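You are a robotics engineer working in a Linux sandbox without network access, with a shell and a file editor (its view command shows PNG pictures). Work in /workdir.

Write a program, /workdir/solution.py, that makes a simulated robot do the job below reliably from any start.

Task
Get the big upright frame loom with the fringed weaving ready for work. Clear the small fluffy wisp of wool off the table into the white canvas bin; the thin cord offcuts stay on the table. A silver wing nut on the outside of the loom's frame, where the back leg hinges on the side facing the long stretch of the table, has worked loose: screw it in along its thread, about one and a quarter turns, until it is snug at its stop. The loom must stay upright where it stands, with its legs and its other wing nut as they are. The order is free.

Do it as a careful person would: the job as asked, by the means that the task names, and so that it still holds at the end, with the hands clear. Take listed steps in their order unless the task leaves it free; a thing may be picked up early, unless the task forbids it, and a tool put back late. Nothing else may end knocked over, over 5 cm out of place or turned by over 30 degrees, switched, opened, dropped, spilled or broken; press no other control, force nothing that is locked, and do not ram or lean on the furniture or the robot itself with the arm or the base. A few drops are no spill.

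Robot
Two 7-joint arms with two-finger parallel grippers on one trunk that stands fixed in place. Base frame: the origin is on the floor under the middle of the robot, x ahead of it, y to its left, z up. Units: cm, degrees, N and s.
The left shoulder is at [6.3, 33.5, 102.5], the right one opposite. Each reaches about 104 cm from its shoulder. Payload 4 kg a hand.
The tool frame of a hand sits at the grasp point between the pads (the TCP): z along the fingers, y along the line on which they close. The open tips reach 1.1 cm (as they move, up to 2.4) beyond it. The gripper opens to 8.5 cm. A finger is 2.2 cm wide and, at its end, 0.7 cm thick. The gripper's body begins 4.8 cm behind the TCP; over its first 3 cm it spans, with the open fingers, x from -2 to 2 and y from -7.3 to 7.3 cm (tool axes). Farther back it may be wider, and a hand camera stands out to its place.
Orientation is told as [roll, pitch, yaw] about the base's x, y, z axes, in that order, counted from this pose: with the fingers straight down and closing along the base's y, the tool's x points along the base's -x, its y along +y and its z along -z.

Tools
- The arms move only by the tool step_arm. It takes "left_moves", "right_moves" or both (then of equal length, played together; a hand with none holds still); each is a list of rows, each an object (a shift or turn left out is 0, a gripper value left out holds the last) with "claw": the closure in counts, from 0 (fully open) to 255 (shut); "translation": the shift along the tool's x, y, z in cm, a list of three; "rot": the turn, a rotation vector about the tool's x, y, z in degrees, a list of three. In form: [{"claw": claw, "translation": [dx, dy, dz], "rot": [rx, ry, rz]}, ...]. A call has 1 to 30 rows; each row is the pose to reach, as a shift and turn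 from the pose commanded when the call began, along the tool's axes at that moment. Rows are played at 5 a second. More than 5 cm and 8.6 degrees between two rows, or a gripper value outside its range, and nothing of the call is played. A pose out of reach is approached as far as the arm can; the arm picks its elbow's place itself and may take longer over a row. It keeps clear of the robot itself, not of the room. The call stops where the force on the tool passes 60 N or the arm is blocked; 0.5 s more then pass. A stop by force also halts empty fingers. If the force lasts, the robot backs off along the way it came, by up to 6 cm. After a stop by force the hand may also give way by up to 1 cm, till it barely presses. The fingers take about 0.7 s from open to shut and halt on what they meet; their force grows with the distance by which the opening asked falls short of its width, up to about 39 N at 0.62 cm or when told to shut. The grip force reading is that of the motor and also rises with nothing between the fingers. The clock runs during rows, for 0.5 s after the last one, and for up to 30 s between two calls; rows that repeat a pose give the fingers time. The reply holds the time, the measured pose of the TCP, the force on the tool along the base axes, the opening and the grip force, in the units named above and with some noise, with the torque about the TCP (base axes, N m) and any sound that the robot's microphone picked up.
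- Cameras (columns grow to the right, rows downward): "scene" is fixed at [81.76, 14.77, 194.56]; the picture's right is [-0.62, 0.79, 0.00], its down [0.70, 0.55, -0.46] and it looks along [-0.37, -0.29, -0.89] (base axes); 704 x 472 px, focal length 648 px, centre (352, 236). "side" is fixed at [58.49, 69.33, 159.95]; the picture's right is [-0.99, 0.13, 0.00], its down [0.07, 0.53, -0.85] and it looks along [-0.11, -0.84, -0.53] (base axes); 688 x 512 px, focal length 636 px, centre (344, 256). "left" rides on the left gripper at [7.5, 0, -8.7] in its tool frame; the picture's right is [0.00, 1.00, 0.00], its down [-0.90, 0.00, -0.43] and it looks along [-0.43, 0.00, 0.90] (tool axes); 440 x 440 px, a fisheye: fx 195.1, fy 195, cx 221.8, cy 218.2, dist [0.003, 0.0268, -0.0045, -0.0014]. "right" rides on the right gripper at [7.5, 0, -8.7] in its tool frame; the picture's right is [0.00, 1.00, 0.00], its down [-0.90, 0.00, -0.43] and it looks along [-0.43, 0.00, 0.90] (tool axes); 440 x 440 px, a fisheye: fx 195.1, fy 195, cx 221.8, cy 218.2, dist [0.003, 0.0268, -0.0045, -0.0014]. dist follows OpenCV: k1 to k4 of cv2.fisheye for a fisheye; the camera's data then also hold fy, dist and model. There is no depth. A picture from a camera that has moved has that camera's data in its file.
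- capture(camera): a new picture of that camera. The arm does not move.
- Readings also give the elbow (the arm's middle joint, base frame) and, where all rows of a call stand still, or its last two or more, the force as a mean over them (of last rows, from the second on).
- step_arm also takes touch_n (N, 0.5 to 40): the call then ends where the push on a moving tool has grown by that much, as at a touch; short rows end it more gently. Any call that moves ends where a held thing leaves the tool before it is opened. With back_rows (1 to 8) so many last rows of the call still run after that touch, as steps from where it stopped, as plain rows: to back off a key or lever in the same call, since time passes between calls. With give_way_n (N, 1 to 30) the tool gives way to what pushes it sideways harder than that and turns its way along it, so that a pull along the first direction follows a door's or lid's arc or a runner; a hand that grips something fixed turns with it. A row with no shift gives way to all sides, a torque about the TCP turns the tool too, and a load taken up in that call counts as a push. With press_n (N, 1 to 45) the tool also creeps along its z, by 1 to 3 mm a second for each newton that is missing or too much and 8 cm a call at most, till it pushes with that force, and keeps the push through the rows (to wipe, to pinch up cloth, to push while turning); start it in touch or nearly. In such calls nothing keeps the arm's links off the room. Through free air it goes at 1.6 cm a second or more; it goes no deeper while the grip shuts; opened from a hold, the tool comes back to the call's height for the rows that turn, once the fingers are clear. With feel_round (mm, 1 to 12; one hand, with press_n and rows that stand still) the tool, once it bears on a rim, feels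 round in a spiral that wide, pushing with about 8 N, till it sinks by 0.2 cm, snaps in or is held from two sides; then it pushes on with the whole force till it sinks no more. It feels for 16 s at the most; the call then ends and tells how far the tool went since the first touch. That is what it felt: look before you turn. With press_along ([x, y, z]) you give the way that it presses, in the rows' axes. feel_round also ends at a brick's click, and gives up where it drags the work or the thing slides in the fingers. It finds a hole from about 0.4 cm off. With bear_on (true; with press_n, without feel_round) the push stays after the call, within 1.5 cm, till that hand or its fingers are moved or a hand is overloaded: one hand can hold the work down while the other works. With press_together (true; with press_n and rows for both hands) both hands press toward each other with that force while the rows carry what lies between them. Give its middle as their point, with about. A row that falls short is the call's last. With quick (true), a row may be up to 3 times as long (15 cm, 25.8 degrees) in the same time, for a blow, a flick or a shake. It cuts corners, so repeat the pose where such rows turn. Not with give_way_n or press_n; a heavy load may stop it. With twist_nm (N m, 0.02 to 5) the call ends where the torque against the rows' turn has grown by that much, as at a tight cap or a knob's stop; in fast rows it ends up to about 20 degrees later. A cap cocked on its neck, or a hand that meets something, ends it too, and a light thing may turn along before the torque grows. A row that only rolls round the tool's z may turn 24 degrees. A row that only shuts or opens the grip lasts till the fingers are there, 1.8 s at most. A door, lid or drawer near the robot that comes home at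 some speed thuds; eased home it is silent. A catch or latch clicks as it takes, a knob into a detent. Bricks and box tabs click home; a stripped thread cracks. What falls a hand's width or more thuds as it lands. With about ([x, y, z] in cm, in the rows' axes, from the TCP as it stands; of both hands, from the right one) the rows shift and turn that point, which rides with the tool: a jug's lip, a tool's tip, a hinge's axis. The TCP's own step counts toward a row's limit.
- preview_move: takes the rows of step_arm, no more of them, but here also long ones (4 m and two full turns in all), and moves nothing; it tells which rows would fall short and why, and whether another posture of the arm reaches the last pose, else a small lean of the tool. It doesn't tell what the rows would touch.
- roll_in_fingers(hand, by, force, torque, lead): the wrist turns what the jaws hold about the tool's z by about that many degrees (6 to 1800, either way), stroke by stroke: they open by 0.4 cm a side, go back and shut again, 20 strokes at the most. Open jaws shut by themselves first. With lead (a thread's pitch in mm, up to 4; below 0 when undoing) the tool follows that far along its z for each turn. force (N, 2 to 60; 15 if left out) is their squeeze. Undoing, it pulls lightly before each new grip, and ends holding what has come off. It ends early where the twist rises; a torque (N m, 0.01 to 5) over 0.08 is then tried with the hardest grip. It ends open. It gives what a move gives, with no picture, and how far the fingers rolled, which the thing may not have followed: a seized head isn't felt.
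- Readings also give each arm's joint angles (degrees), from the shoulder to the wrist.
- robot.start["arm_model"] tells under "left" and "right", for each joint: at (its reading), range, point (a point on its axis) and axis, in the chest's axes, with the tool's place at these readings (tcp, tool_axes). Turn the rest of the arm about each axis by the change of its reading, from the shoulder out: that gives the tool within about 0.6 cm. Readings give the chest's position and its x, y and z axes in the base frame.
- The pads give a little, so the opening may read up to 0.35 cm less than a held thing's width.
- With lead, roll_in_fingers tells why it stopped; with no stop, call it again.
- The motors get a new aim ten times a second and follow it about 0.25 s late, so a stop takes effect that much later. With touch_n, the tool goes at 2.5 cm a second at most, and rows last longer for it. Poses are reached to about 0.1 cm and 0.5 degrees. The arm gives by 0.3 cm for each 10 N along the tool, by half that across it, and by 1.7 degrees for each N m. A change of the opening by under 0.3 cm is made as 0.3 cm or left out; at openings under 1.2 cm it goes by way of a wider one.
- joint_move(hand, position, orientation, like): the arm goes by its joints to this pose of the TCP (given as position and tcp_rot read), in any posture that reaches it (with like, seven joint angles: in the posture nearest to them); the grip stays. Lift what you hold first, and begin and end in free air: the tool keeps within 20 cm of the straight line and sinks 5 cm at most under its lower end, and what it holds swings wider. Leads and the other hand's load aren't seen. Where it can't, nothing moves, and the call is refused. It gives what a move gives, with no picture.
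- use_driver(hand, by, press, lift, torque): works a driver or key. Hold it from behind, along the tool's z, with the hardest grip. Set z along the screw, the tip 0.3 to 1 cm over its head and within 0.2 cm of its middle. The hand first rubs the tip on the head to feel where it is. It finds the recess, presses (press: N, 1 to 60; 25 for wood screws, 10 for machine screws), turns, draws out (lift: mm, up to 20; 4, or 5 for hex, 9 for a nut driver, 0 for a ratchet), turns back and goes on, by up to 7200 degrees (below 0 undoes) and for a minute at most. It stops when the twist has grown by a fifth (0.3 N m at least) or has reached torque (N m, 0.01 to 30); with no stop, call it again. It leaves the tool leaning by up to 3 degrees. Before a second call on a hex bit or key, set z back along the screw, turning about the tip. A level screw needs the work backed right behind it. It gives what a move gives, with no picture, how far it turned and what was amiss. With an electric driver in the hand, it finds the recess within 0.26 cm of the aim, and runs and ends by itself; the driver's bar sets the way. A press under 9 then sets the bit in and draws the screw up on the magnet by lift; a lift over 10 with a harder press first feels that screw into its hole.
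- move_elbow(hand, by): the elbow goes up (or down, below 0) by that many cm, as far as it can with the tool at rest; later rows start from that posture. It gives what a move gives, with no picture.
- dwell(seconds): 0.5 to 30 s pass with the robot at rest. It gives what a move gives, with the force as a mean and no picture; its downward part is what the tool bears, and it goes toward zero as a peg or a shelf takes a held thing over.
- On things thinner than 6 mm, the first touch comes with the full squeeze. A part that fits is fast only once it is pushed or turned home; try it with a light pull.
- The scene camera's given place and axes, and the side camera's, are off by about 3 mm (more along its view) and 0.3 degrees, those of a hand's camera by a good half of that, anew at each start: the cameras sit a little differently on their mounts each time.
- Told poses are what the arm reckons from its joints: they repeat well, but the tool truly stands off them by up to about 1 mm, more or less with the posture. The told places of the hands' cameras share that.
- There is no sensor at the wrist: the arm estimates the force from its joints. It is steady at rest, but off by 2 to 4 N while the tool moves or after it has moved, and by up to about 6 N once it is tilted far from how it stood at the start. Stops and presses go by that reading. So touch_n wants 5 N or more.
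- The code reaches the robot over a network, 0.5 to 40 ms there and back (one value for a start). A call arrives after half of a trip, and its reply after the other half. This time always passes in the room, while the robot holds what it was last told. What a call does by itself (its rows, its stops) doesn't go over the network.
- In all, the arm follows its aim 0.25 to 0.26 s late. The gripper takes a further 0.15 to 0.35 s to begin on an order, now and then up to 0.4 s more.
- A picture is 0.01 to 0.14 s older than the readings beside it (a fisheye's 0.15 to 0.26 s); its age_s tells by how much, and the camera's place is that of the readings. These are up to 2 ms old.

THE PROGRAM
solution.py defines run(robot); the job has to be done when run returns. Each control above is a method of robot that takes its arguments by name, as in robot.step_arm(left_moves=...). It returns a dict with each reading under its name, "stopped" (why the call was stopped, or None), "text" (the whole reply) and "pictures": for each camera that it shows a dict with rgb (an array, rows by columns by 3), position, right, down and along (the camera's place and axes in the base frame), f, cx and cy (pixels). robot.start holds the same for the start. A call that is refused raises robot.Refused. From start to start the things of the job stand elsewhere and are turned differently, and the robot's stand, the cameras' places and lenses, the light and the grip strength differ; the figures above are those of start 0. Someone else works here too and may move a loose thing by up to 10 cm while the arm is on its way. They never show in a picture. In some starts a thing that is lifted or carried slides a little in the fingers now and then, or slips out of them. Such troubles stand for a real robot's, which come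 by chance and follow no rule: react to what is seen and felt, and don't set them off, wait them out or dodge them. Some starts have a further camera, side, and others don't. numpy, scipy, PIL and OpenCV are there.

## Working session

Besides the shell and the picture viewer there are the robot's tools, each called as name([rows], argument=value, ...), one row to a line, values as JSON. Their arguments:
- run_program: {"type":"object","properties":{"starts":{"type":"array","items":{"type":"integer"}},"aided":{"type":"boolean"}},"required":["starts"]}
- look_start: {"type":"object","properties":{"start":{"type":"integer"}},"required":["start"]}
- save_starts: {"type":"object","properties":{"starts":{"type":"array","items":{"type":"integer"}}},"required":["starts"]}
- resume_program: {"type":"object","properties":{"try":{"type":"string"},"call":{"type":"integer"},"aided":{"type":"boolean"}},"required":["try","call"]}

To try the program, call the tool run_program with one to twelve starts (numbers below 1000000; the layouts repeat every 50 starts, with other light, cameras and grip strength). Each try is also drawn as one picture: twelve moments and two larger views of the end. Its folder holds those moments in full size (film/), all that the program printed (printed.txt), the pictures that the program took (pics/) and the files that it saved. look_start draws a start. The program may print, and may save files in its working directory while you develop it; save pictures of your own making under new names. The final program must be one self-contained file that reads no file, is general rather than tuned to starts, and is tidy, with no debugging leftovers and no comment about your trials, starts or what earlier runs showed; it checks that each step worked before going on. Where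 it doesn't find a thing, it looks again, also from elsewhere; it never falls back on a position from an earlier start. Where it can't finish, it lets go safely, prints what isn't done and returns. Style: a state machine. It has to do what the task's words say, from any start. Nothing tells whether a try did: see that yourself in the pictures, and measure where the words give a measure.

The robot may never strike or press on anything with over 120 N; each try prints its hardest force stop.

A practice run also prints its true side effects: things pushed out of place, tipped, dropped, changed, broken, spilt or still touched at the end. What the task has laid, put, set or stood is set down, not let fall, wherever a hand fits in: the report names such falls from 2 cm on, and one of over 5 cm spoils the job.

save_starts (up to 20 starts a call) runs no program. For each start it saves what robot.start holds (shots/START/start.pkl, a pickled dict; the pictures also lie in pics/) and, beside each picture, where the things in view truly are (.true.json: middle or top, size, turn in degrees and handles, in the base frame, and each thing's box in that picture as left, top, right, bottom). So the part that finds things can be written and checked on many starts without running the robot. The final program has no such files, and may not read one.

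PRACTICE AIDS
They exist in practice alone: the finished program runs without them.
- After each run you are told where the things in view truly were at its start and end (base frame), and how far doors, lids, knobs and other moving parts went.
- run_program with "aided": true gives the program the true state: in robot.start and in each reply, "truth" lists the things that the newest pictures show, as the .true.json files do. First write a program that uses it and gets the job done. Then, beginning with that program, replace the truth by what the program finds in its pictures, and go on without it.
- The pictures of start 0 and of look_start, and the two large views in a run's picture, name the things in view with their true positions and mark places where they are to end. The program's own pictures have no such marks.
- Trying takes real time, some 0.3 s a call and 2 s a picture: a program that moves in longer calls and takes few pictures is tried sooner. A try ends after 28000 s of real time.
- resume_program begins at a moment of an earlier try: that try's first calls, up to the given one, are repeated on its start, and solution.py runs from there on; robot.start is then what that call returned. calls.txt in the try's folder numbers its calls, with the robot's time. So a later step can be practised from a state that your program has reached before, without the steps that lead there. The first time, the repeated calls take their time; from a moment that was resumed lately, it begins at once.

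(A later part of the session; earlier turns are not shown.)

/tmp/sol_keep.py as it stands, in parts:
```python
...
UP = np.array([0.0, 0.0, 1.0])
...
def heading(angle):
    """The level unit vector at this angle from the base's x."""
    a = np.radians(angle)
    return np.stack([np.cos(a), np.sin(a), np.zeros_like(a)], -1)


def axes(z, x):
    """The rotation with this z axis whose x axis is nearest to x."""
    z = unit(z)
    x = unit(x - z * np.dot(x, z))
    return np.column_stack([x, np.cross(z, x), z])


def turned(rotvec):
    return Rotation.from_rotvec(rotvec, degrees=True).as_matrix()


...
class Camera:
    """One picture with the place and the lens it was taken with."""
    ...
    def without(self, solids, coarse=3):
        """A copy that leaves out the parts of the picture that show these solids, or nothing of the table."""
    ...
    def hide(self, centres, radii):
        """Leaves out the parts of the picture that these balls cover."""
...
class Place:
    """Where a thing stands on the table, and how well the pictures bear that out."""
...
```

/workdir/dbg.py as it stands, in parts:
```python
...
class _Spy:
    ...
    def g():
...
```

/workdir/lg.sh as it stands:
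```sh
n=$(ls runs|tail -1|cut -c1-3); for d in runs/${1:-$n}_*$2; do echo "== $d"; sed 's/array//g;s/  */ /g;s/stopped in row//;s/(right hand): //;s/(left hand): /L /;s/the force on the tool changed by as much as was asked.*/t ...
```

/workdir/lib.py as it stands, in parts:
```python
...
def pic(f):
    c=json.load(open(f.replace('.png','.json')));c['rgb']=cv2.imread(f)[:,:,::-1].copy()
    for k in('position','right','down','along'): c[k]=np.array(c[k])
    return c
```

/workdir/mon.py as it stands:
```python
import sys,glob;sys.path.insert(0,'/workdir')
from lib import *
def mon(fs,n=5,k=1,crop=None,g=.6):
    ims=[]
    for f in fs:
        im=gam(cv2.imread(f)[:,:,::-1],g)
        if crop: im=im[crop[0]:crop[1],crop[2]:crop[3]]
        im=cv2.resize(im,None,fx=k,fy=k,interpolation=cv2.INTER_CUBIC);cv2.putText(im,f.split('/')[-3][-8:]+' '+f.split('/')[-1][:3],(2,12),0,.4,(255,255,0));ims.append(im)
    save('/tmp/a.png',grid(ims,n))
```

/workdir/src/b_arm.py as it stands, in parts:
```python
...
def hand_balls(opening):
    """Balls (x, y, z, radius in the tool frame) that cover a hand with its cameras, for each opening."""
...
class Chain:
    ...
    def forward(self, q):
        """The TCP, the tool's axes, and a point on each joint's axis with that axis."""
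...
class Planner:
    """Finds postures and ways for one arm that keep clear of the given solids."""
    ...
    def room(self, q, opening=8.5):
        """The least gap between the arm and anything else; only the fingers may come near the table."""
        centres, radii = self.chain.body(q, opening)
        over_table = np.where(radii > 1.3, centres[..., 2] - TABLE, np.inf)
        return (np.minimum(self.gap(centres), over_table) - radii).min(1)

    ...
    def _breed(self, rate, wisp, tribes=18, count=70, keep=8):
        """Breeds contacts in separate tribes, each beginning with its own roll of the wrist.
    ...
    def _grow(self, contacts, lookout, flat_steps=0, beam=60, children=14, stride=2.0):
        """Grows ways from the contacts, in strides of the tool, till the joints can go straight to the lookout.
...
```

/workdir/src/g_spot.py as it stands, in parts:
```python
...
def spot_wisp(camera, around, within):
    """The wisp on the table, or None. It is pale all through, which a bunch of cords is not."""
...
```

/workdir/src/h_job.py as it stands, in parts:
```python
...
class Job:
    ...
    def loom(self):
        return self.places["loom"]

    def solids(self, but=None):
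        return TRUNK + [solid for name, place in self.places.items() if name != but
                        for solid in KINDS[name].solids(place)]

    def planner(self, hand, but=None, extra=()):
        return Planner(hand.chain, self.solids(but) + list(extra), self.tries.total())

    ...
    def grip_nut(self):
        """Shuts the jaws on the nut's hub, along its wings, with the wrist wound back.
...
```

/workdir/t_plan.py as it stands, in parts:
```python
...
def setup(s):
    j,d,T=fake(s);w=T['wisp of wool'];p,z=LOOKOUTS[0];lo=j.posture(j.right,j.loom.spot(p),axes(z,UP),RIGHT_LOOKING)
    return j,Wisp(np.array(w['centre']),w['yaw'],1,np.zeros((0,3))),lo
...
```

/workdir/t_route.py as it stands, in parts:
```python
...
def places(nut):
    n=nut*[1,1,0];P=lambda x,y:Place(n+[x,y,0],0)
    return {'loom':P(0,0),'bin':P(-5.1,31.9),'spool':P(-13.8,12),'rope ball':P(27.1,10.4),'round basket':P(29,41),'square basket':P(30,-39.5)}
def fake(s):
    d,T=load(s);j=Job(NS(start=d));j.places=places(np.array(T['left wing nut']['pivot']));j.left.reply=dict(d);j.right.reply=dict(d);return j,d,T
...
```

run_program(starts=[12,32,22,26,30], aided=true)

```text
start 12: the program ran to its end; ended at 316 s after 198 calls; force stops 0; side effects: none; picture: runs/025_start12/film.png
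truly, at the start (base frame, cm): wisp of wool middle [73.8, -20.1, 76.1], turned -165.0 degrees; left wing nut middle [56.4, -13.8, 112.8], turned to 450.0 degrees (shut 0.0, open 450.0); frame loom middle [51.8, -37.5, 102.8], turned -90.0 degrees; chunky yarn ball middle [52.2, 10.2, 91.8], turned -90.0 degrees; left loom leg middle [64.0, -14.9, 95.0], turned to 48.0 degrees (shut 0.0, open 80.0); cotton fringe cord middle [37.2, -23.1, 80.8]; cotton fringe cord middle [37.3, -24.0, 81.0]; cotton fringe cord middle [37.0, -21.3, 80.3]; cotton fringe cord middle [36.8, -19.3, 79.8]; cotton fringe cord middle [37.1, -26.1, 80.9]; canvas storage bin middle [52.1, 17.8, 86.5], turned -90.0 degrees; cotton warp spool middle [42.6, -2.3, 82.5], turned -90.0 degrees; coil of white roving middle [51.6, 14.8, 82.5], turned -90.0 degrees
truly, at the end (base frame, cm): wisp of wool middle [51.7, 17.3, 90.2], turned 29.0 degrees; left wing nut middle [56.1, -13.7, 112.8], turned to -0.0 degrees (shut 0.0, open 450.0); chunky yarn ball middle [52.2, 10.2, 91.8], turned -90.0 degrees; left loom leg middle [63.8, -14.8, 95.0], turned to 48.0 degrees (shut 0.0, open 80.0); coil of white roving middle [51.6, 14.8, 82.5], turned -90.0 degrees; canvas storage bin middle [52.1, 17.8, 86.5], turned -90.0 degrees; bundle of black silk middle [79.7, 22.9, 96.4], turned -110.0 degrees; cotton warp spool middle [42.6, -2.3, 82.5], turned -90.0 degrees; bundle of olive silk middle [88.4, 17.0, 97.6], turned -70.0 degrees; cord offcut middle [59.1, -0.2, 75.4]; bamboo cane middle [43.0, 3.3, 75.6], turned -90.0 degrees; cord offcut middle [61.8, -1.5, 75.3]; cord offcut middle [57.1, -5.5, 75.4]; cord offcut middle [66.8, 5.2, 75.1]; cord offcut middle [53.8, -6.7, 75.4]; cord offcut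 middle [64.1, -3.6, 75.5]
truly, parts that move: left wing nut turns from 0 (shut) to 450 (open) degrees: 450 at the start, -0.2 to 450 on the way, -0 at the end; left loom leg turns from 0 (shut) to 80 (open) degrees: 48 at the start, 47.6 to 48 on the way, 48 at the end; right loom leg turns from 0 (shut) to 80 (open) degrees: 48 at the start, 47.8 to 48 on the way, 48 at the end; right wing nut turns from 0 (shut) to 450 (open) degrees: 120 at the start, 120 to 120 on the way, 120 at the end

start 32: the program ran to its end; ended at 294 s after 177 calls; force stops 0; side effects: none; picture: runs/025_start32/film.png
truly, at the start (base frame, cm): wisp of wool middle [81.3, -17.9, 76.1], turned -124.0 degrees; left wing nut middle [61.4, -13.8, 112.8], turned to 450.0 degrees (shut 0.0, open 450.0); frame loom middle [56.8, -37.5, 102.8], turned -90.0 degrees; chunky yarn ball middle [57.2, 10.2, 91.8], turned -90.0 degrees; cotton fringe cord middle [42.2, -23.1, 80.8]; cotton fringe cord middle [42.3, -24.0, 81.0]; cotton fringe cord middle [42.0, -21.3, 80.3]; cotton fringe cord middle [42.1, -26.1, 80.9]; cotton warp spool middle [47.6, -2.3, 82.5], turned -90.0 degrees; cotton fringe cord middle [41.8, -19.3, 79.8]
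truly, at the end (base frame, cm): wisp of wool middle [56.7, 18.0, 90.2], turned 128.0 degrees; left wing nut middle [61.3, -13.8, 112.7], turned to -0.0 degrees (shut 0.0, open 450.0); chunky yarn ball middle [57.2, 10.2, 91.8], turned -90.0 degrees; left loom leg middle [69.0, -14.8, 95.0], turned to 48.3 degrees (shut 0.0, open 80.0); coil of white roving middle [56.6, 14.8, 82.5], turned -90.0 degrees; canvas storage bin middle [57.1, 17.8, 86.5], turned -90.0 degrees; bundle of black silk middle [84.7, 22.9, 96.4], turned -110.0 degrees; cotton warp spool middle [47.6, -2.3, 82.5], turned -90.0 degrees; bundle of olive silk middle [93.4, 17.0, 97.6], turned -70.0 degrees; cord offcut middle [64.1, -0.2, 75.4]; bamboo cane middle [48.0, 3.3, 75.6], turned -90.0 degrees; cord offcut middle [66.8, -1.5, 75.3]; cord offcut middle [62.1, -5.5, 75.4]; cord offcut middle [71.8, 5.2, 75.1]; cord offcut middle [58.8, -6.7, 75.4]; cord offcut middle [69.1, -3.6, 75.5]
truly, parts that move: left wing nut turns from 0 (shut) to 450 (open) degrees: 450 at the start, -0.1 to 450 on the way, -0 at the end; left loom leg turns from 0 (shut) to 80 (open) degrees: 48 at the start, 47.8 to 48.5 on the way, 48.3 at the end; right loom leg turns from 0 (shut) to 80 (open) degrees: 48 at the start, 48 to 48.5 on the way, 48.3 at the end; right wing nut turns from 0 (shut) to 450 (open) degrees: 120 at the start, 120 to 120 on the way, 120 at the end

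start 22: the program ran to its end; ended at 290 s after 181 calls; force stops 0; side effects: none; picture: runs/025_start22/film.png
truly, at the start (base frame, cm): wisp of wool middle [84.9, -16.8, 76.1], turned -158.0 degrees; left wing nut middle [56.4, -13.8, 112.8], turned to 450.0 degrees (shut 0.0, open 450.0); frame loom middle [51.8, -37.5, 102.8], turned -90.0 degrees; chunky yarn ball middle [52.2, 10.2, 91.8], turned -90.0 degrees; left loom leg middle [64.0, -14.9, 95.0], turned to 48.0 degrees (shut 0.0, open 80.0); cotton warp spool middle [42.6, -2.3, 82.5], turned -90.0 degrees; cotton fringe cord middle [37.2, -23.1, 80.8]; cotton fringe cord middle [37.3, -24.0, 81.0]; cotton fringe cord middle [37.0, -21.3, 80.3]; cotton fringe cord middle [36.8, -19.3, 79.8]; canvas storage bin middle [52.1, 17.8, 86.5], turned -90.0 degrees; coil of white roving middle [51.6, 14.8, 82.5], turned -90.0 degrees; cotton fringe cord middle [37.1, -26.1, 80.9]
truly, at the end (base frame, cm): wisp of wool middle [52.4, 16.5, 90.2], turned -48.0 degrees; left wing nut middle [56.4, -13.7, 112.7], turned to -0.0 degrees (shut 0.0, open 450.0); chunky yarn ball middle [52.2, 10.2, 91.8], turned -90.0 degrees; left loom leg middle [64.2, -14.8, 94.9], turned to 48.6 degrees (shut 0.0, open 80.0); coil of white roving middle [51.6, 14.8, 82.5], turned -90.0 degrees; canvas storage bin middle [52.1, 17.8, 86.5], turned -90.0 degrees; bundle of black silk middle [79.7, 22.9, 96.4], turned -110.0 degrees; cotton warp spool middle [42.6, -2.3, 82.5], turned -90.0 degrees; bundle of olive silk middle [88.4, 17.0, 97.6], turned -70.0 degrees; cord offcut middle [59.1, -0.2, 75.4]; bamboo cane middle [43.0, 3.3, 75.6], turned -90.0 degrees; cord offcut middle [61.8,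 -1.5, 75.3]; cord offcut middle [57.1, -5.5, 75.4]; cord offcut middle [66.8, 5.2, 75.1]; cord offcut middle [53.8, -6.7, 75.4]; cord offcut middle [64.1, -3.6, 75.5]
truly, parts that move: left wing nut turns from 0 (shut) to 450 (open) degrees: 450 at the start, -0.2 to 450 on the way, -0 at the end; left loom leg turns from 0 (shut) to 80 (open) degrees: 48 at the start, 47.5 to 48.8 on the way, 48.6 at the end; right loom leg turns from 0 (shut) to 80 (open) degrees: 48 at the start, 48 to 48.8 on the way, 48.6 at the end; right wing nut turns from 0 (shut) to 450 (open) degrees: 120 at the start, 120 to 120 on the way, 120 at the end

start 26: the program ran to its end; ended at 271 s after 165 calls; force stops 0; side effects: none; picture: runs/025_start26/film.png
truly, at the start (base frame, cm): wisp of wool middle [71.1, -28.3, 76.1], turned 104.0 degrees; left wing nut middle [56.4, -18.8, 112.8], turned to 450.0 degrees (shut 0.0, open 450.0); frame loom middle [51.8, -42.5, 102.8], turned -90.0 degrees; chunky yarn ball middle [52.2, 5.2, 91.8], turned -90.0 degrees; left loom leg middle [64.0, -19.9, 95.0], turned to 48.0 degrees (shut 0.0, open 80.0); canvas storage bin middle [52.1, 12.8, 86.5], turned -90.0 degrees; cotton fringe cord middle [37.2, -28.1, 80.8]; cotton fringe cord middle [37.3, -29.0, 81.0]; cotton fringe cord middle [37.0, -26.3, 80.3]; coil of white roving middle [51.6, 9.8, 82.5], turned -90.0 degrees; cotton fringe cord middle [36.8, -24.3, 79.8]; cotton fringe cord middle [37.1, -31.1, 80.9]
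truly, at the end (base frame, cm): wisp of wool middle [51.1, 12.0, 90.2], turned -72.0 degrees; left wing nut middle [56.3, -18.8, 112.7], turned to -0.0 degrees (shut 0.0, open 450.0); chunky yarn ball middle [52.2, 5.2, 91.8], turned -90.0 degrees; left loom leg middle [64.0, -19.8, 95.0], turned to 48.4 degrees (shut 0.0, open 80.0); coil of white roving middle [51.6, 9.8, 82.5], turned -90.0 degrees; canvas storage bin middle [52.1, 12.8, 86.5], turned -90.0 degrees; bundle of black silk middle [79.7, 17.9, 96.4], turned -110.0 degrees; cotton warp spool middle [42.6, -7.3, 82.5], turned -90.0 degrees; bundle of olive silk middle [88.4, 12.0, 97.6], turned -70.0 degrees; cord offcut middle [59.1, -5.2, 75.4]; bamboo cane middle [43.0, -1.7, 75.6], turned -90.0 degrees; cord offcut middle [61.8, -6.5, 75.3]; cord offcut middle [57.1, -10.5, 75.4]; cord offcut middle [66.8, 0.2, 75.1]; cord offcut middle [53.8, -11.7, 75.4]; cord offcut middle [64.1, -8.6, 75.5]
truly, parts that move: left wing nut turns from 0 (shut) to 450 (open) degrees: 450 at the start, -0.1 to 450 on the way, -0 at the end; left loom leg turns from 0 (shut) to 80 (open) degrees: 48 at the start, 47.7 to 48.6 on the way, 48.4 at the end; right loom leg turns from 0 (shut) to 80 (open) degrees: 48 at the start, 47.8 to 48.6 on the way, 48.4 at the end; right wing nut turns from 0 (shut) to 450 (open) degrees: 120 at the start, 120 to 120 on the way, 120 at the end

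start 30: the program ran to its end; ended at 249 s after 161 calls; force stops 0; side effects: none; picture: runs/025_start30/film.png
truly, at the start (base frame, cm): wisp of wool middle [82.3, -15.6, 76.1], turned -3.0 degrees; left wing nut middle [56.4, -13.8, 112.8], turned to 450.0 degrees (shut 0.0, open 450.0); chunky yarn ball middle [52.2, 10.2, 91.8], turned -90.0 degrees; frame loom middle [51.8, -37.5, 102.8], turned -90.0 degrees; left loom leg middle [64.0, -14.9, 95.0], turned to 48.0 degrees (shut 0.0, open 80.0); cotton warp spool middle [42.6, -2.3, 82.5], turned -90.0 degrees; cotton fringe cord middle [37.2, -23.1, 80.8]; cotton fringe cord middle [37.3, -24.0, 81.0]; cotton fringe cord middle [37.0, -21.3, 80.3]; canvas storage bin middle [52.1, 17.8, 86.5], turned -90.0 degrees; coil of white roving middle [51.6, 14.8, 82.5], turned -90.0 degrees; cotton fringe cord middle [36.8, -19.3, 79.8]; cotton fringe cord middle [37.1, -26.1, 80.9]
truly, at the end (base frame, cm): wisp of wool middle [51.3, 17.9, 90.2], turned 76.0 degrees; left wing nut middle [56.5, -13.8, 112.7], turned to -0.0 degrees (shut 0.0, open 450.0); chunky yarn ball middle [52.2, 10.2, 91.8], turned -90.0 degrees; left loom leg middle [64.3, -14.9, 94.9], turned to 48.8 degrees (shut 0.0, open 80.0); coil of white roving middle [51.6, 14.8, 82.5], turned -90.0 degrees; canvas storage bin middle [52.1, 17.8, 86.5], turned -90.0 degrees; bundle of black silk middle [79.7, 22.9, 96.4], turned -110.0 degrees; cotton warp spool middle [42.6, -2.3, 82.5], turned -90.0 degrees; bundle of olive silk middle [88.4, 17.0, 97.6], turned -70.0 degrees; cord offcut middle [59.1, -0.2, 75.4]; bamboo cane middle [43.0, 3.3, 75.6], turned -90.0 degrees; cord offcut middle [61.8, -1.5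, 75.3]; cord offcut middle [66.8, 5.2, 75.1]; cord offcut middle [57.1, -5.5, 75.4]; cord offcut middle [53.8, -6.7, 75.4]; cord offcut middle [64.1, -3.6, 75.5]
truly, parts that move: left wing nut turns from 0 (shut) to 450 (open) degrees: 450 at the start, -0.2 to 450 on the way, -0 at the end; left loom leg turns from 0 (shut) to 80 (open) degrees: 48 at the start, 47.1 to 48.8 on the way, 48.8 at the end; right loom leg turns from 0 (shut) to 80 (open) degrees: 48 at the start, 47.7 to 48.8 on the way, 48.8 at the end; right wing nut turns from 0 (shut) to 450 (open) degrees: 120 at the start, 120 to 120 on the way, 120 at the end
```

```bash
cd /workdir; cat > lgw.sh <<'E'
bash lg.sh $1 $2 | grep -v -E "^(find_nut|turn_nut|check_nut|grip_nut.*w0.[89])| touch$"
E
bash lg.sh | grep -v -E "^(find_nut|turn_nut|check_nut|grip_nut.*w0.[89])"
```

```text
== runs/025_start12
find_wisp #111 t167 cpu4 [ 74.2 -19.8] 20 m0.96 lit3 true [73.8, -20.1, 76.1] -165.0 0
reach_wisp #119 t188 cpu7 w8.4 drag True room [1.7 1.6 1.1 1.4 2. 3.1] true [73.9, -20.1, 75.9] -164.0 0
drag_wisp #120 t190 true [76.7, -21.9, 76.1] -159.0 0
withdraw #121 t192 
find_wisp #124 t196 [ 77.1 -21.4] 23 m0.94 lit1 true [76.7, -21.9, 76.1] -159.0 0
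reach_wisp #132 t213 cpu4 w8.4 drag False room [1.8 2.1 2.1 2. 2.2 3.1] true [76.8, -21.9, 76.0] -159.0 1
grip_wisp #140 t222 at [ 80.3 -17.3 89.5] w5.00 true [78.2, -22.0, 76.1] -154.0 0
find_wisp #143 t226 [ 78.4 -21.7] 28 m0.96 lit0 true [78.2, -22.0, 76.1] -154.0 0
reach_wisp #153 t247 cpu4 w8.4 drag False room [1.6 2. 2.4 2.3 2.2 2.4] true [78.2, -22.0, 76.1] -154.0 0
 ! 154 step_arm  1 the held thing left the tool; the commanded pose is now the measured one
grip_wisp #160 t258 at [ 76.7 -20.1 95.5] w3.48 true [77.2, -21.0, 94.1] -137.0 18
carry_wisp #167 t266 cpu3 at [ 63.3 8.9 106.9] w3.48 true [63.7, 9.0, 105.2] -73.0 11
carry_wisp #172 t273 at [ 51.4 17.3 106.9] w3.48 true [51.4, 17.6, 105.2] 30.0 16
 ! 174 step_arm  12 touch
 ! 176 step_arm  5 touch
set_down #179 t288 at [ 51.2 17.1 107. ] w8.44 true [51.7, 17.3, 90.2] 29.0 0
find_wisp #196 t313 cpu4 true [51.7, 17.3, 90.2] 29.0 0
== runs/025_start22
find_wisp #111 t170 cpu4 [ 85.3 -16.4] 23 m0.97 lit3 true [84.9, -16.8, 76.1] -158.0 0
reach_wisp #119 t187 cpu4 w8.4 drag False room [1.2 1.5 1.8 2.3 3.4 4.6] true [85.0, -16.8, 75.9] -158.0 2
grip_wisp #127 t202 at [ 83.4 -14.6 89.5] w5.04 true [87.5, -15.4, 76.1] -164.0 0
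find_wisp #130 t206 [ 87.9 -15. ] 18 m0.93 lit3 true [87.5, -15.4, 76.1] -164.0 0
reach_wisp #139 t224 cpu4 w8.3 drag False room [0.6 0.9 1.3 2.1 3. 4.5] true [87.5, -15.4, 76.1] -164.0 0
grip_wisp #146 t232 at [ 85.6 -13.9 89.5] w2.40 true [85.7, -14.9, 87.2] 167.0 14
carry_wisp #155 t249 cpu5 at [ 51.1 17.3 107.2] w2.35 true [52.6, 17.5, 105.2] -34.0 24
 ! 157 step_arm  9 touch
 ! 159 step_arm  5 touch
set_down #162 t264 at [ 51. 17.3 107.3] w5.83 true [52.4, 16.5, 90.2] -48.0 0
find_wisp #179 t287 cpu5 true [52.4, 16.5, 90.2] -48.0 0
== runs/025_start26
find_wisp #114 t183 cpu8 [ 71.5 -28.8] 104 m0.93 lit11 true [71.1, -28.3, 76.1] 104.0 0
reach_wisp #125 t206 cpu4 w8.4 drag False room [1.2 1.4 1.3 1.4 1.8 2. ] true [71.1, -28.3, 76.1] 104.0 0
grip_wisp #132 t216 at [ 80. -26.6 92.4] w1.80 true [80.5, -27.6, 91.0] 102.0 22
carry_wisp #139 t230 cpu3 at [ 51. 11.9 107. ] w1.80 true [51.0, 12.2, 105.2] -72.0 11
 ! 141 step_arm  12 touch
 ! 143 step_arm  4 touch
set_down #146 t245 at [ 51. 12.2 107. ] w5.12 true [51.1, 12.0, 90.2] -72.0 0
find_wisp #163 t267 cpu4 true [51.1, 12.0, 90.2] -72.0 0
== runs/025_start30
find_wisp #111 t168 cpu4 [ 82.1 -15.4] -4 m0.98 lit0 true [82.3, -15.6, 76.1] -3.0 0
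reach_wisp #120 t187 cpu4 w7.9 drag False room [1.1 1.4 1.4 1.8 3.4 4.3] true [82.3, -15.6, 76.1] -3.0 0
grip_wisp #127 t197 at [ 83. -14.1 89.5] w1.77 true [83.8, -14.7, 87.7] -66.0 25
carry_wisp #136 t212 cpu4 at [ 51.3 17.8 107.1] w1.71 true [51.4, 18.0, 105.2] 77.0 4
 ! 138 step_arm  13 touch
 ! 140 step_arm  5 touch
set_down #143 t227 at [ 51.3 17.8 107.1] w4.93 true [51.3, 17.9, 90.2] 76.0 0
find_wisp #159 t245 cpu2 true [51.3, 17.9, 90.2] 76.0 0
== runs/025_start32
find_wisp #114 t180 cpu7 [ 82.1 -17.2] 56 m0.96 lit0 true [81.3, -17.9, 76.1] -124.0 0
reach_wisp #121 t200 cpu7 w8.0 drag True room [1.9 2. 1.8 2.3 2.8 3.8] true [81.4, -18.3, 76.0] -126.0 2
drag_wisp #122 t202 true [82.7, -20.7, 76.1] -130.0 0
withdraw #123 t204 
find_wisp #126 t208 [ 83.3 -20.3] 48 m0.97 lit2 true [82.7, -20.7, 76.1] -130.0 0
reach_wisp #136 t234 cpu4 w8.4 drag False room [1.2 1.5 1.6 1.7 2. 2.1] true [82.9, -20.6, 76.1] -128.0 0
grip_wisp #143 t244 at [ 85.9 -13.2 92.8] w2.21 true [88.0, -14.9, 91.4] -61.0 17
 REFUSED joint_move it found no way there; nothing moved [ 55.1 17.5 107. ] [ 68.8 51.2 67. 42.5 -47.2 84.3 -60.7] from [56.7, 65.0, 81.4, 51.1, -30.7, 51.3, 4.1]
carry_wisp #152 t262 cpu3 at [ 55.1 17.5 107. ] w1.92 true [55.3, 18.7, 103.9] 129.0 47
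 ! 154 step_arm  4 touch
 ! 156 step_arm  4 touch
set_down #159 t274 at [ 55.1 17.5 106.9] w5.36 true [56.7, 18.0, 90.2] 128.0 0
find_wisp #174 t291 cpu2 true [56.7, 18.0, 90.2] 128.0 0
```

```bash
cd /workdir; cat > t_ball.py <<'E'
from t_plan import *
for s in map(int,sys.argv[1:]):
    j,w,lo=setup(s);b0=j.places['rope ball']
    for L in (4,6,8,50):
        o=[]
        for a in (90,120,150,180,210) if L<20 else (180,):
            j.places['rope ball']=Place(b0.middle+L*heading(a),0);pl=j.planner(j.right);g=pl._breed(pl._rate_grips,w);g=g[g[:,0].argmax()]
            o.append('%d: m%.1f r%.1f'%(a,g[0],pl.room(g[None,4:],g[1])[0]))
        print(s,L,' | '.join(o),flush=True)
E
export OMP_NUM_THREADS=1; python3 t_ball.py 5 21 > /tmp/1 & python3 t_ball.py 23; wait; cat /tmp/1
```

```text
23 4 90: m-3.9 r-0.7 | 120: m-2.6 r-0.5 | 150: m-2.6 r-0.6 | 180: m-3.8 r-1.1 | 210: m-5.8 r-1.9
23 6 90: m-2.1 r0.5 | 120: m-0.3 r0.6 | 150: m-0.5 r0.5 | 180: m-2.0 r-0.3 | 210: m-4.2 r-1.4
23 8 90: m-1.0 r0.6 | 120: m0.5 r1.7 | 150: m0.4 r1.3 | 180: m-0.4 r0.5 | 210: m-2.3 r-0.4
23 50 180: m0.9 r3.0
5 4 90: m-4.0 r-0.9 | 120: m-2.4 r-0.4 | 150: m-1.6 r0.1 | 180: m-1.9 r0.2 | 210: m-3.6 r-0.3
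5 6 90: m-2.5 r0.0 | 120: m-0.4 r0.7 | 150: m0.2 r1.2 | 180: m-0.3 r0.7 | 210: m-1.4 r0.5
5 8 90: m-1.5 r0.6 | 120: m0.3 r1.5 | 150: m0.5 r2.3 | 180: m0.4 r1.8 | 210: m0.2 r1.2
5 50 180: m0.7 r3.2
21 4 90: m-0.8 r0.5 | 120: m0.1 r0.9 | 150: m0.4 r1.1 | 180: m-0.1 r0.9 | 210: m-1.3 r0.5
21 6 90: m0.1 r1.2 | 120: m0.7 r2.0 | 150: m0.9 r2.3 | 180: m0.7 r1.6 | 210: m-0.1 r0.9
21 8 90: m0.4 r1.3 | 120: m1.0 r3.2 | 150: m1.1 r3.2 | 180: m1.0 r2.9 | 210: m0.7 r1.7
21 50 180: m1.1 r3.3
```

```bash
cd /workdir; cat > t19.py <<'E'
from t_plan import *
j,w,lo=setup(int(sys.argv[1]));ch=j.right.chain;n=j.loom.middle
for seed in range(2):
  pl=Planner(ch,j.solids(),seed)
  for name,rate in(('grip',pl._rate_grips),('press',pl._rate_presses)):
    g=pl._breed(rate,w);b=g[g[:,0].argmax()];p,R=ch.forward(b[None,4:])[:2]
    print(name,'m%.1f w%.1f r%.1f'%(b[0],b[1],pl.room(b[None,4:],b[1])[0]),b[4:],p[0]-n,(R[0]*10).T.ravel(),np.sort(g[::8,0])[::-1][:5]*10)
    for fl in ((0,) if name=='grip' else (0,4)):
      try:
        way,o=pl._grow(g,lo,fl);print('  ',fl,len(way),' '.join('%.1f'%x for x in pl.room(way,o)),ch.forward(way[[4,-1]])[0].ravel()-np.r_[n,n])
      except Trouble as e: print('  ',fl,e)
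E
python3 t19.py 19
```

```text
grip m-2.2 w5.9 r-0.1 [  24.   65.   -5.   91.  114.   54. -149.] [14. -8. 77.] [ 4. -1.  9. -4. -9.  1.  8. -4. -5.] [-22. -24. -28. -28. -29.]
   0 the arm finds no way to the wisp
press m1.1 w8.4 r1.4 [ 33.  87.  87.  28. -54.  76. -97.] [21. -9. 79.] [ -0.  -9.   5. -10.  -1.  -3.   3.  -5.  -8.] [11. 11. 11. 11. 11.]
   0 8 1.3 1.7 1.9 1.5 2.3 3.1 3.5 4.8 [21. -6. 86. 25. -4. 90.]
   4 11 1.4 1.3 2.0 2.0 1.3 2.1 2.2 2.9 3.6 4.3 5.4 [28. -7. 80. 28. -2. 89.]
grip m-2.3 w6.7 r-0.1 [  22.   66.   -9.   91.  115.   58. -148.] [14. -9. 77.] [ 4. -1.  9. -4. -9.  1.  8. -4. -4.] [-23. -24. -27. -28. -28.]
   0 25 -0.0 -0.3 -0.2 1.0 1.4 1.9 2.3 2.8 2.9 3.0 3.2 3.3 3.6 3.4 3.3 4.0 4.4 5.2 5.3 5.8 6.5 6.2 6.4 6.7 7.6 [  8.  -5.  83.   8.  15. 109.]
press m1.1 w8.4 r1.4 [ 33.  86.  84.  27. -51.  76. -94.] [21. -8. 79.] [  0.  -9.   5. -10.  -2.  -3.   3.  -5.  -8.] [11. 11. 11. 11. 11.]
   0 9 1.4 1.7 1.6 1.7 2.0 2.2 3.0 3.9 4.7 [21. -8. 87. 24. -5. 93.]
   4 11 1.4 1.0 1.8 2.6 2.3 2.9 3.0 3.6 4.6 5.3 5.9 [28. -6. 79. 27. -5. 91.]
```

```bash
cd /workdir; cat > t_near.py <<'E'
from t_route import *
from lib import *
np.set_printoptions(precision=1,suppress=True)
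M=np.array([[0,1,0],[-.9,0,-.43],[-.43,0,.9]]);ims=[]
for run in sorted(glob.glob('runs/02[1245]*')):
    s=int(run.split('start')[1]);j,d,T=fake(s);w=T['wisp of wool'];c0=np.array(w['centre']);o=[]
    for f in sorted(glob.glob(f'{run}/pics/*_right.png'))[3:5]:
        c=Camera(pic(f));u,_,v=np.linalg.svd(c.axes.T@M);R=u@v;tcp=c.position-R@[7.5,0,-8.7]
        b=hand_balls(np.array(7.));b=b[(b[:,2]>-9)&(b[:,0]<3)];c.hide(tcp+b[:,:3]@R.T,b[:,3])
        x=spot_wisp(c.without(j.solids()),c0[:2],12);Tm=turned(UP*w['yaw'])
        o.append('d%.0f '%np.linalg.norm(c.position-c0)+('None' if x is None else '%s body %s %.0f m%.2f'%((x.middle-c0)[:2],((x.middle-c0)@Tm)[:2],(x.yaw-w['yaw']+90)%180-90,x.match)))
    print(s,' | '.join(o))
E
python3 t_near.py
```

```text
0 d52 [-0.1  0.1] body [0.1 0.1] 1 m0.94 | d18 [-0.  -0.4] body [-0.4 -0.1] -1 m0.89
1 d52 [0.3 0.3] body [0.4 0. ] -1 m0.94 | d18 [-0.1 -0.1] body [-0.1 -0. ] 4 m0.86
2 
3 
4 d52 [-0.2  0.3] body [0.3 0.1] 1 m0.98 | d19 [ 0.  -0.2] body [-0.2  0. ] 2 m0.90
6 d46 [0.1 0.1] body [-0.1  0.1] 0 m0.94 | d18 [-0.   0.2] body [-0.2  0. ] 0 m0.77
8 d50 [-0.   0.2] body [-0.2 -0. ] -1 m0.96 | d17 [0.2 0.2] body [-0.1  0.2] -0 m0.98
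10 d52 [0.5 0.1] body [-0.5 -0.1] -0 m0.96 | d19 [ 0.7 -0.2] body [-0.7  0.2] -1 m0.82
2 d50 [-0.3  0.2] body [-0.3  0.2] -2 m0.92 | d18 [0.1 0. ] body [0.1 0. ] -2 m0.89
3 d47 [-12.6   4.5] body [ 2.5 13.1] -77 m0.81 | d44 [ 4.2 -1.7] body [-1.1 -4.4] -82 m0.77
8 d50 [ 0.  -0.2] body [ 0.2 -0. ] 1 m0.94 | d18 [-0.1  0. ] body [-0.  -0.1] 1 m0.87
9 d52 [0.1 0.4] body [-0.1  0.4] -2 m0.96 | d18 [ 0.4 -0.1] body [0.4 0.1] -3 m0.89
12 d50 [0.5 0.2] body [-0.5 -0.1] 5 m0.96 | d20 [0.5 0.4] body [-0.6 -0.2] -10 m0.87
22 d52 [0.4 0.4] body [-0.6 -0.2] 1 m0.97 | d18 [0.7 0.4] body [-0.8 -0.1] 5 m0.85
26 d51 [ 0.5 -0.1] body [-0.3 -0.4] -0 m0.96 | d18 None
30 d51 [-0.1  0.2] body [-0.2  0.2] -1 m0.98 | d19 None
32 d50 [0.9 0.7] body [-1.   0.4] 1 m0.96 | d20 [0.5 0.3] body [-0.5  0.2] -2 m0.89
```

```bash
cd /workdir; ls runs/024_start3/pics | grep right.png | tr '\n' ' '; python3 -c "
from mon import *
fs=sorted(glob.glob('runs/024_start3/pics/*_right.png'))[3:9];mon(fs,3,1,g=.8)"
```

```text
000_right.png 008_right.png 012_right.png 147_right.png 150_right.png 154_right.png 163_right.png 177_right.png 191_right.png 194_right.png 197_right.png 201_right.png 
```

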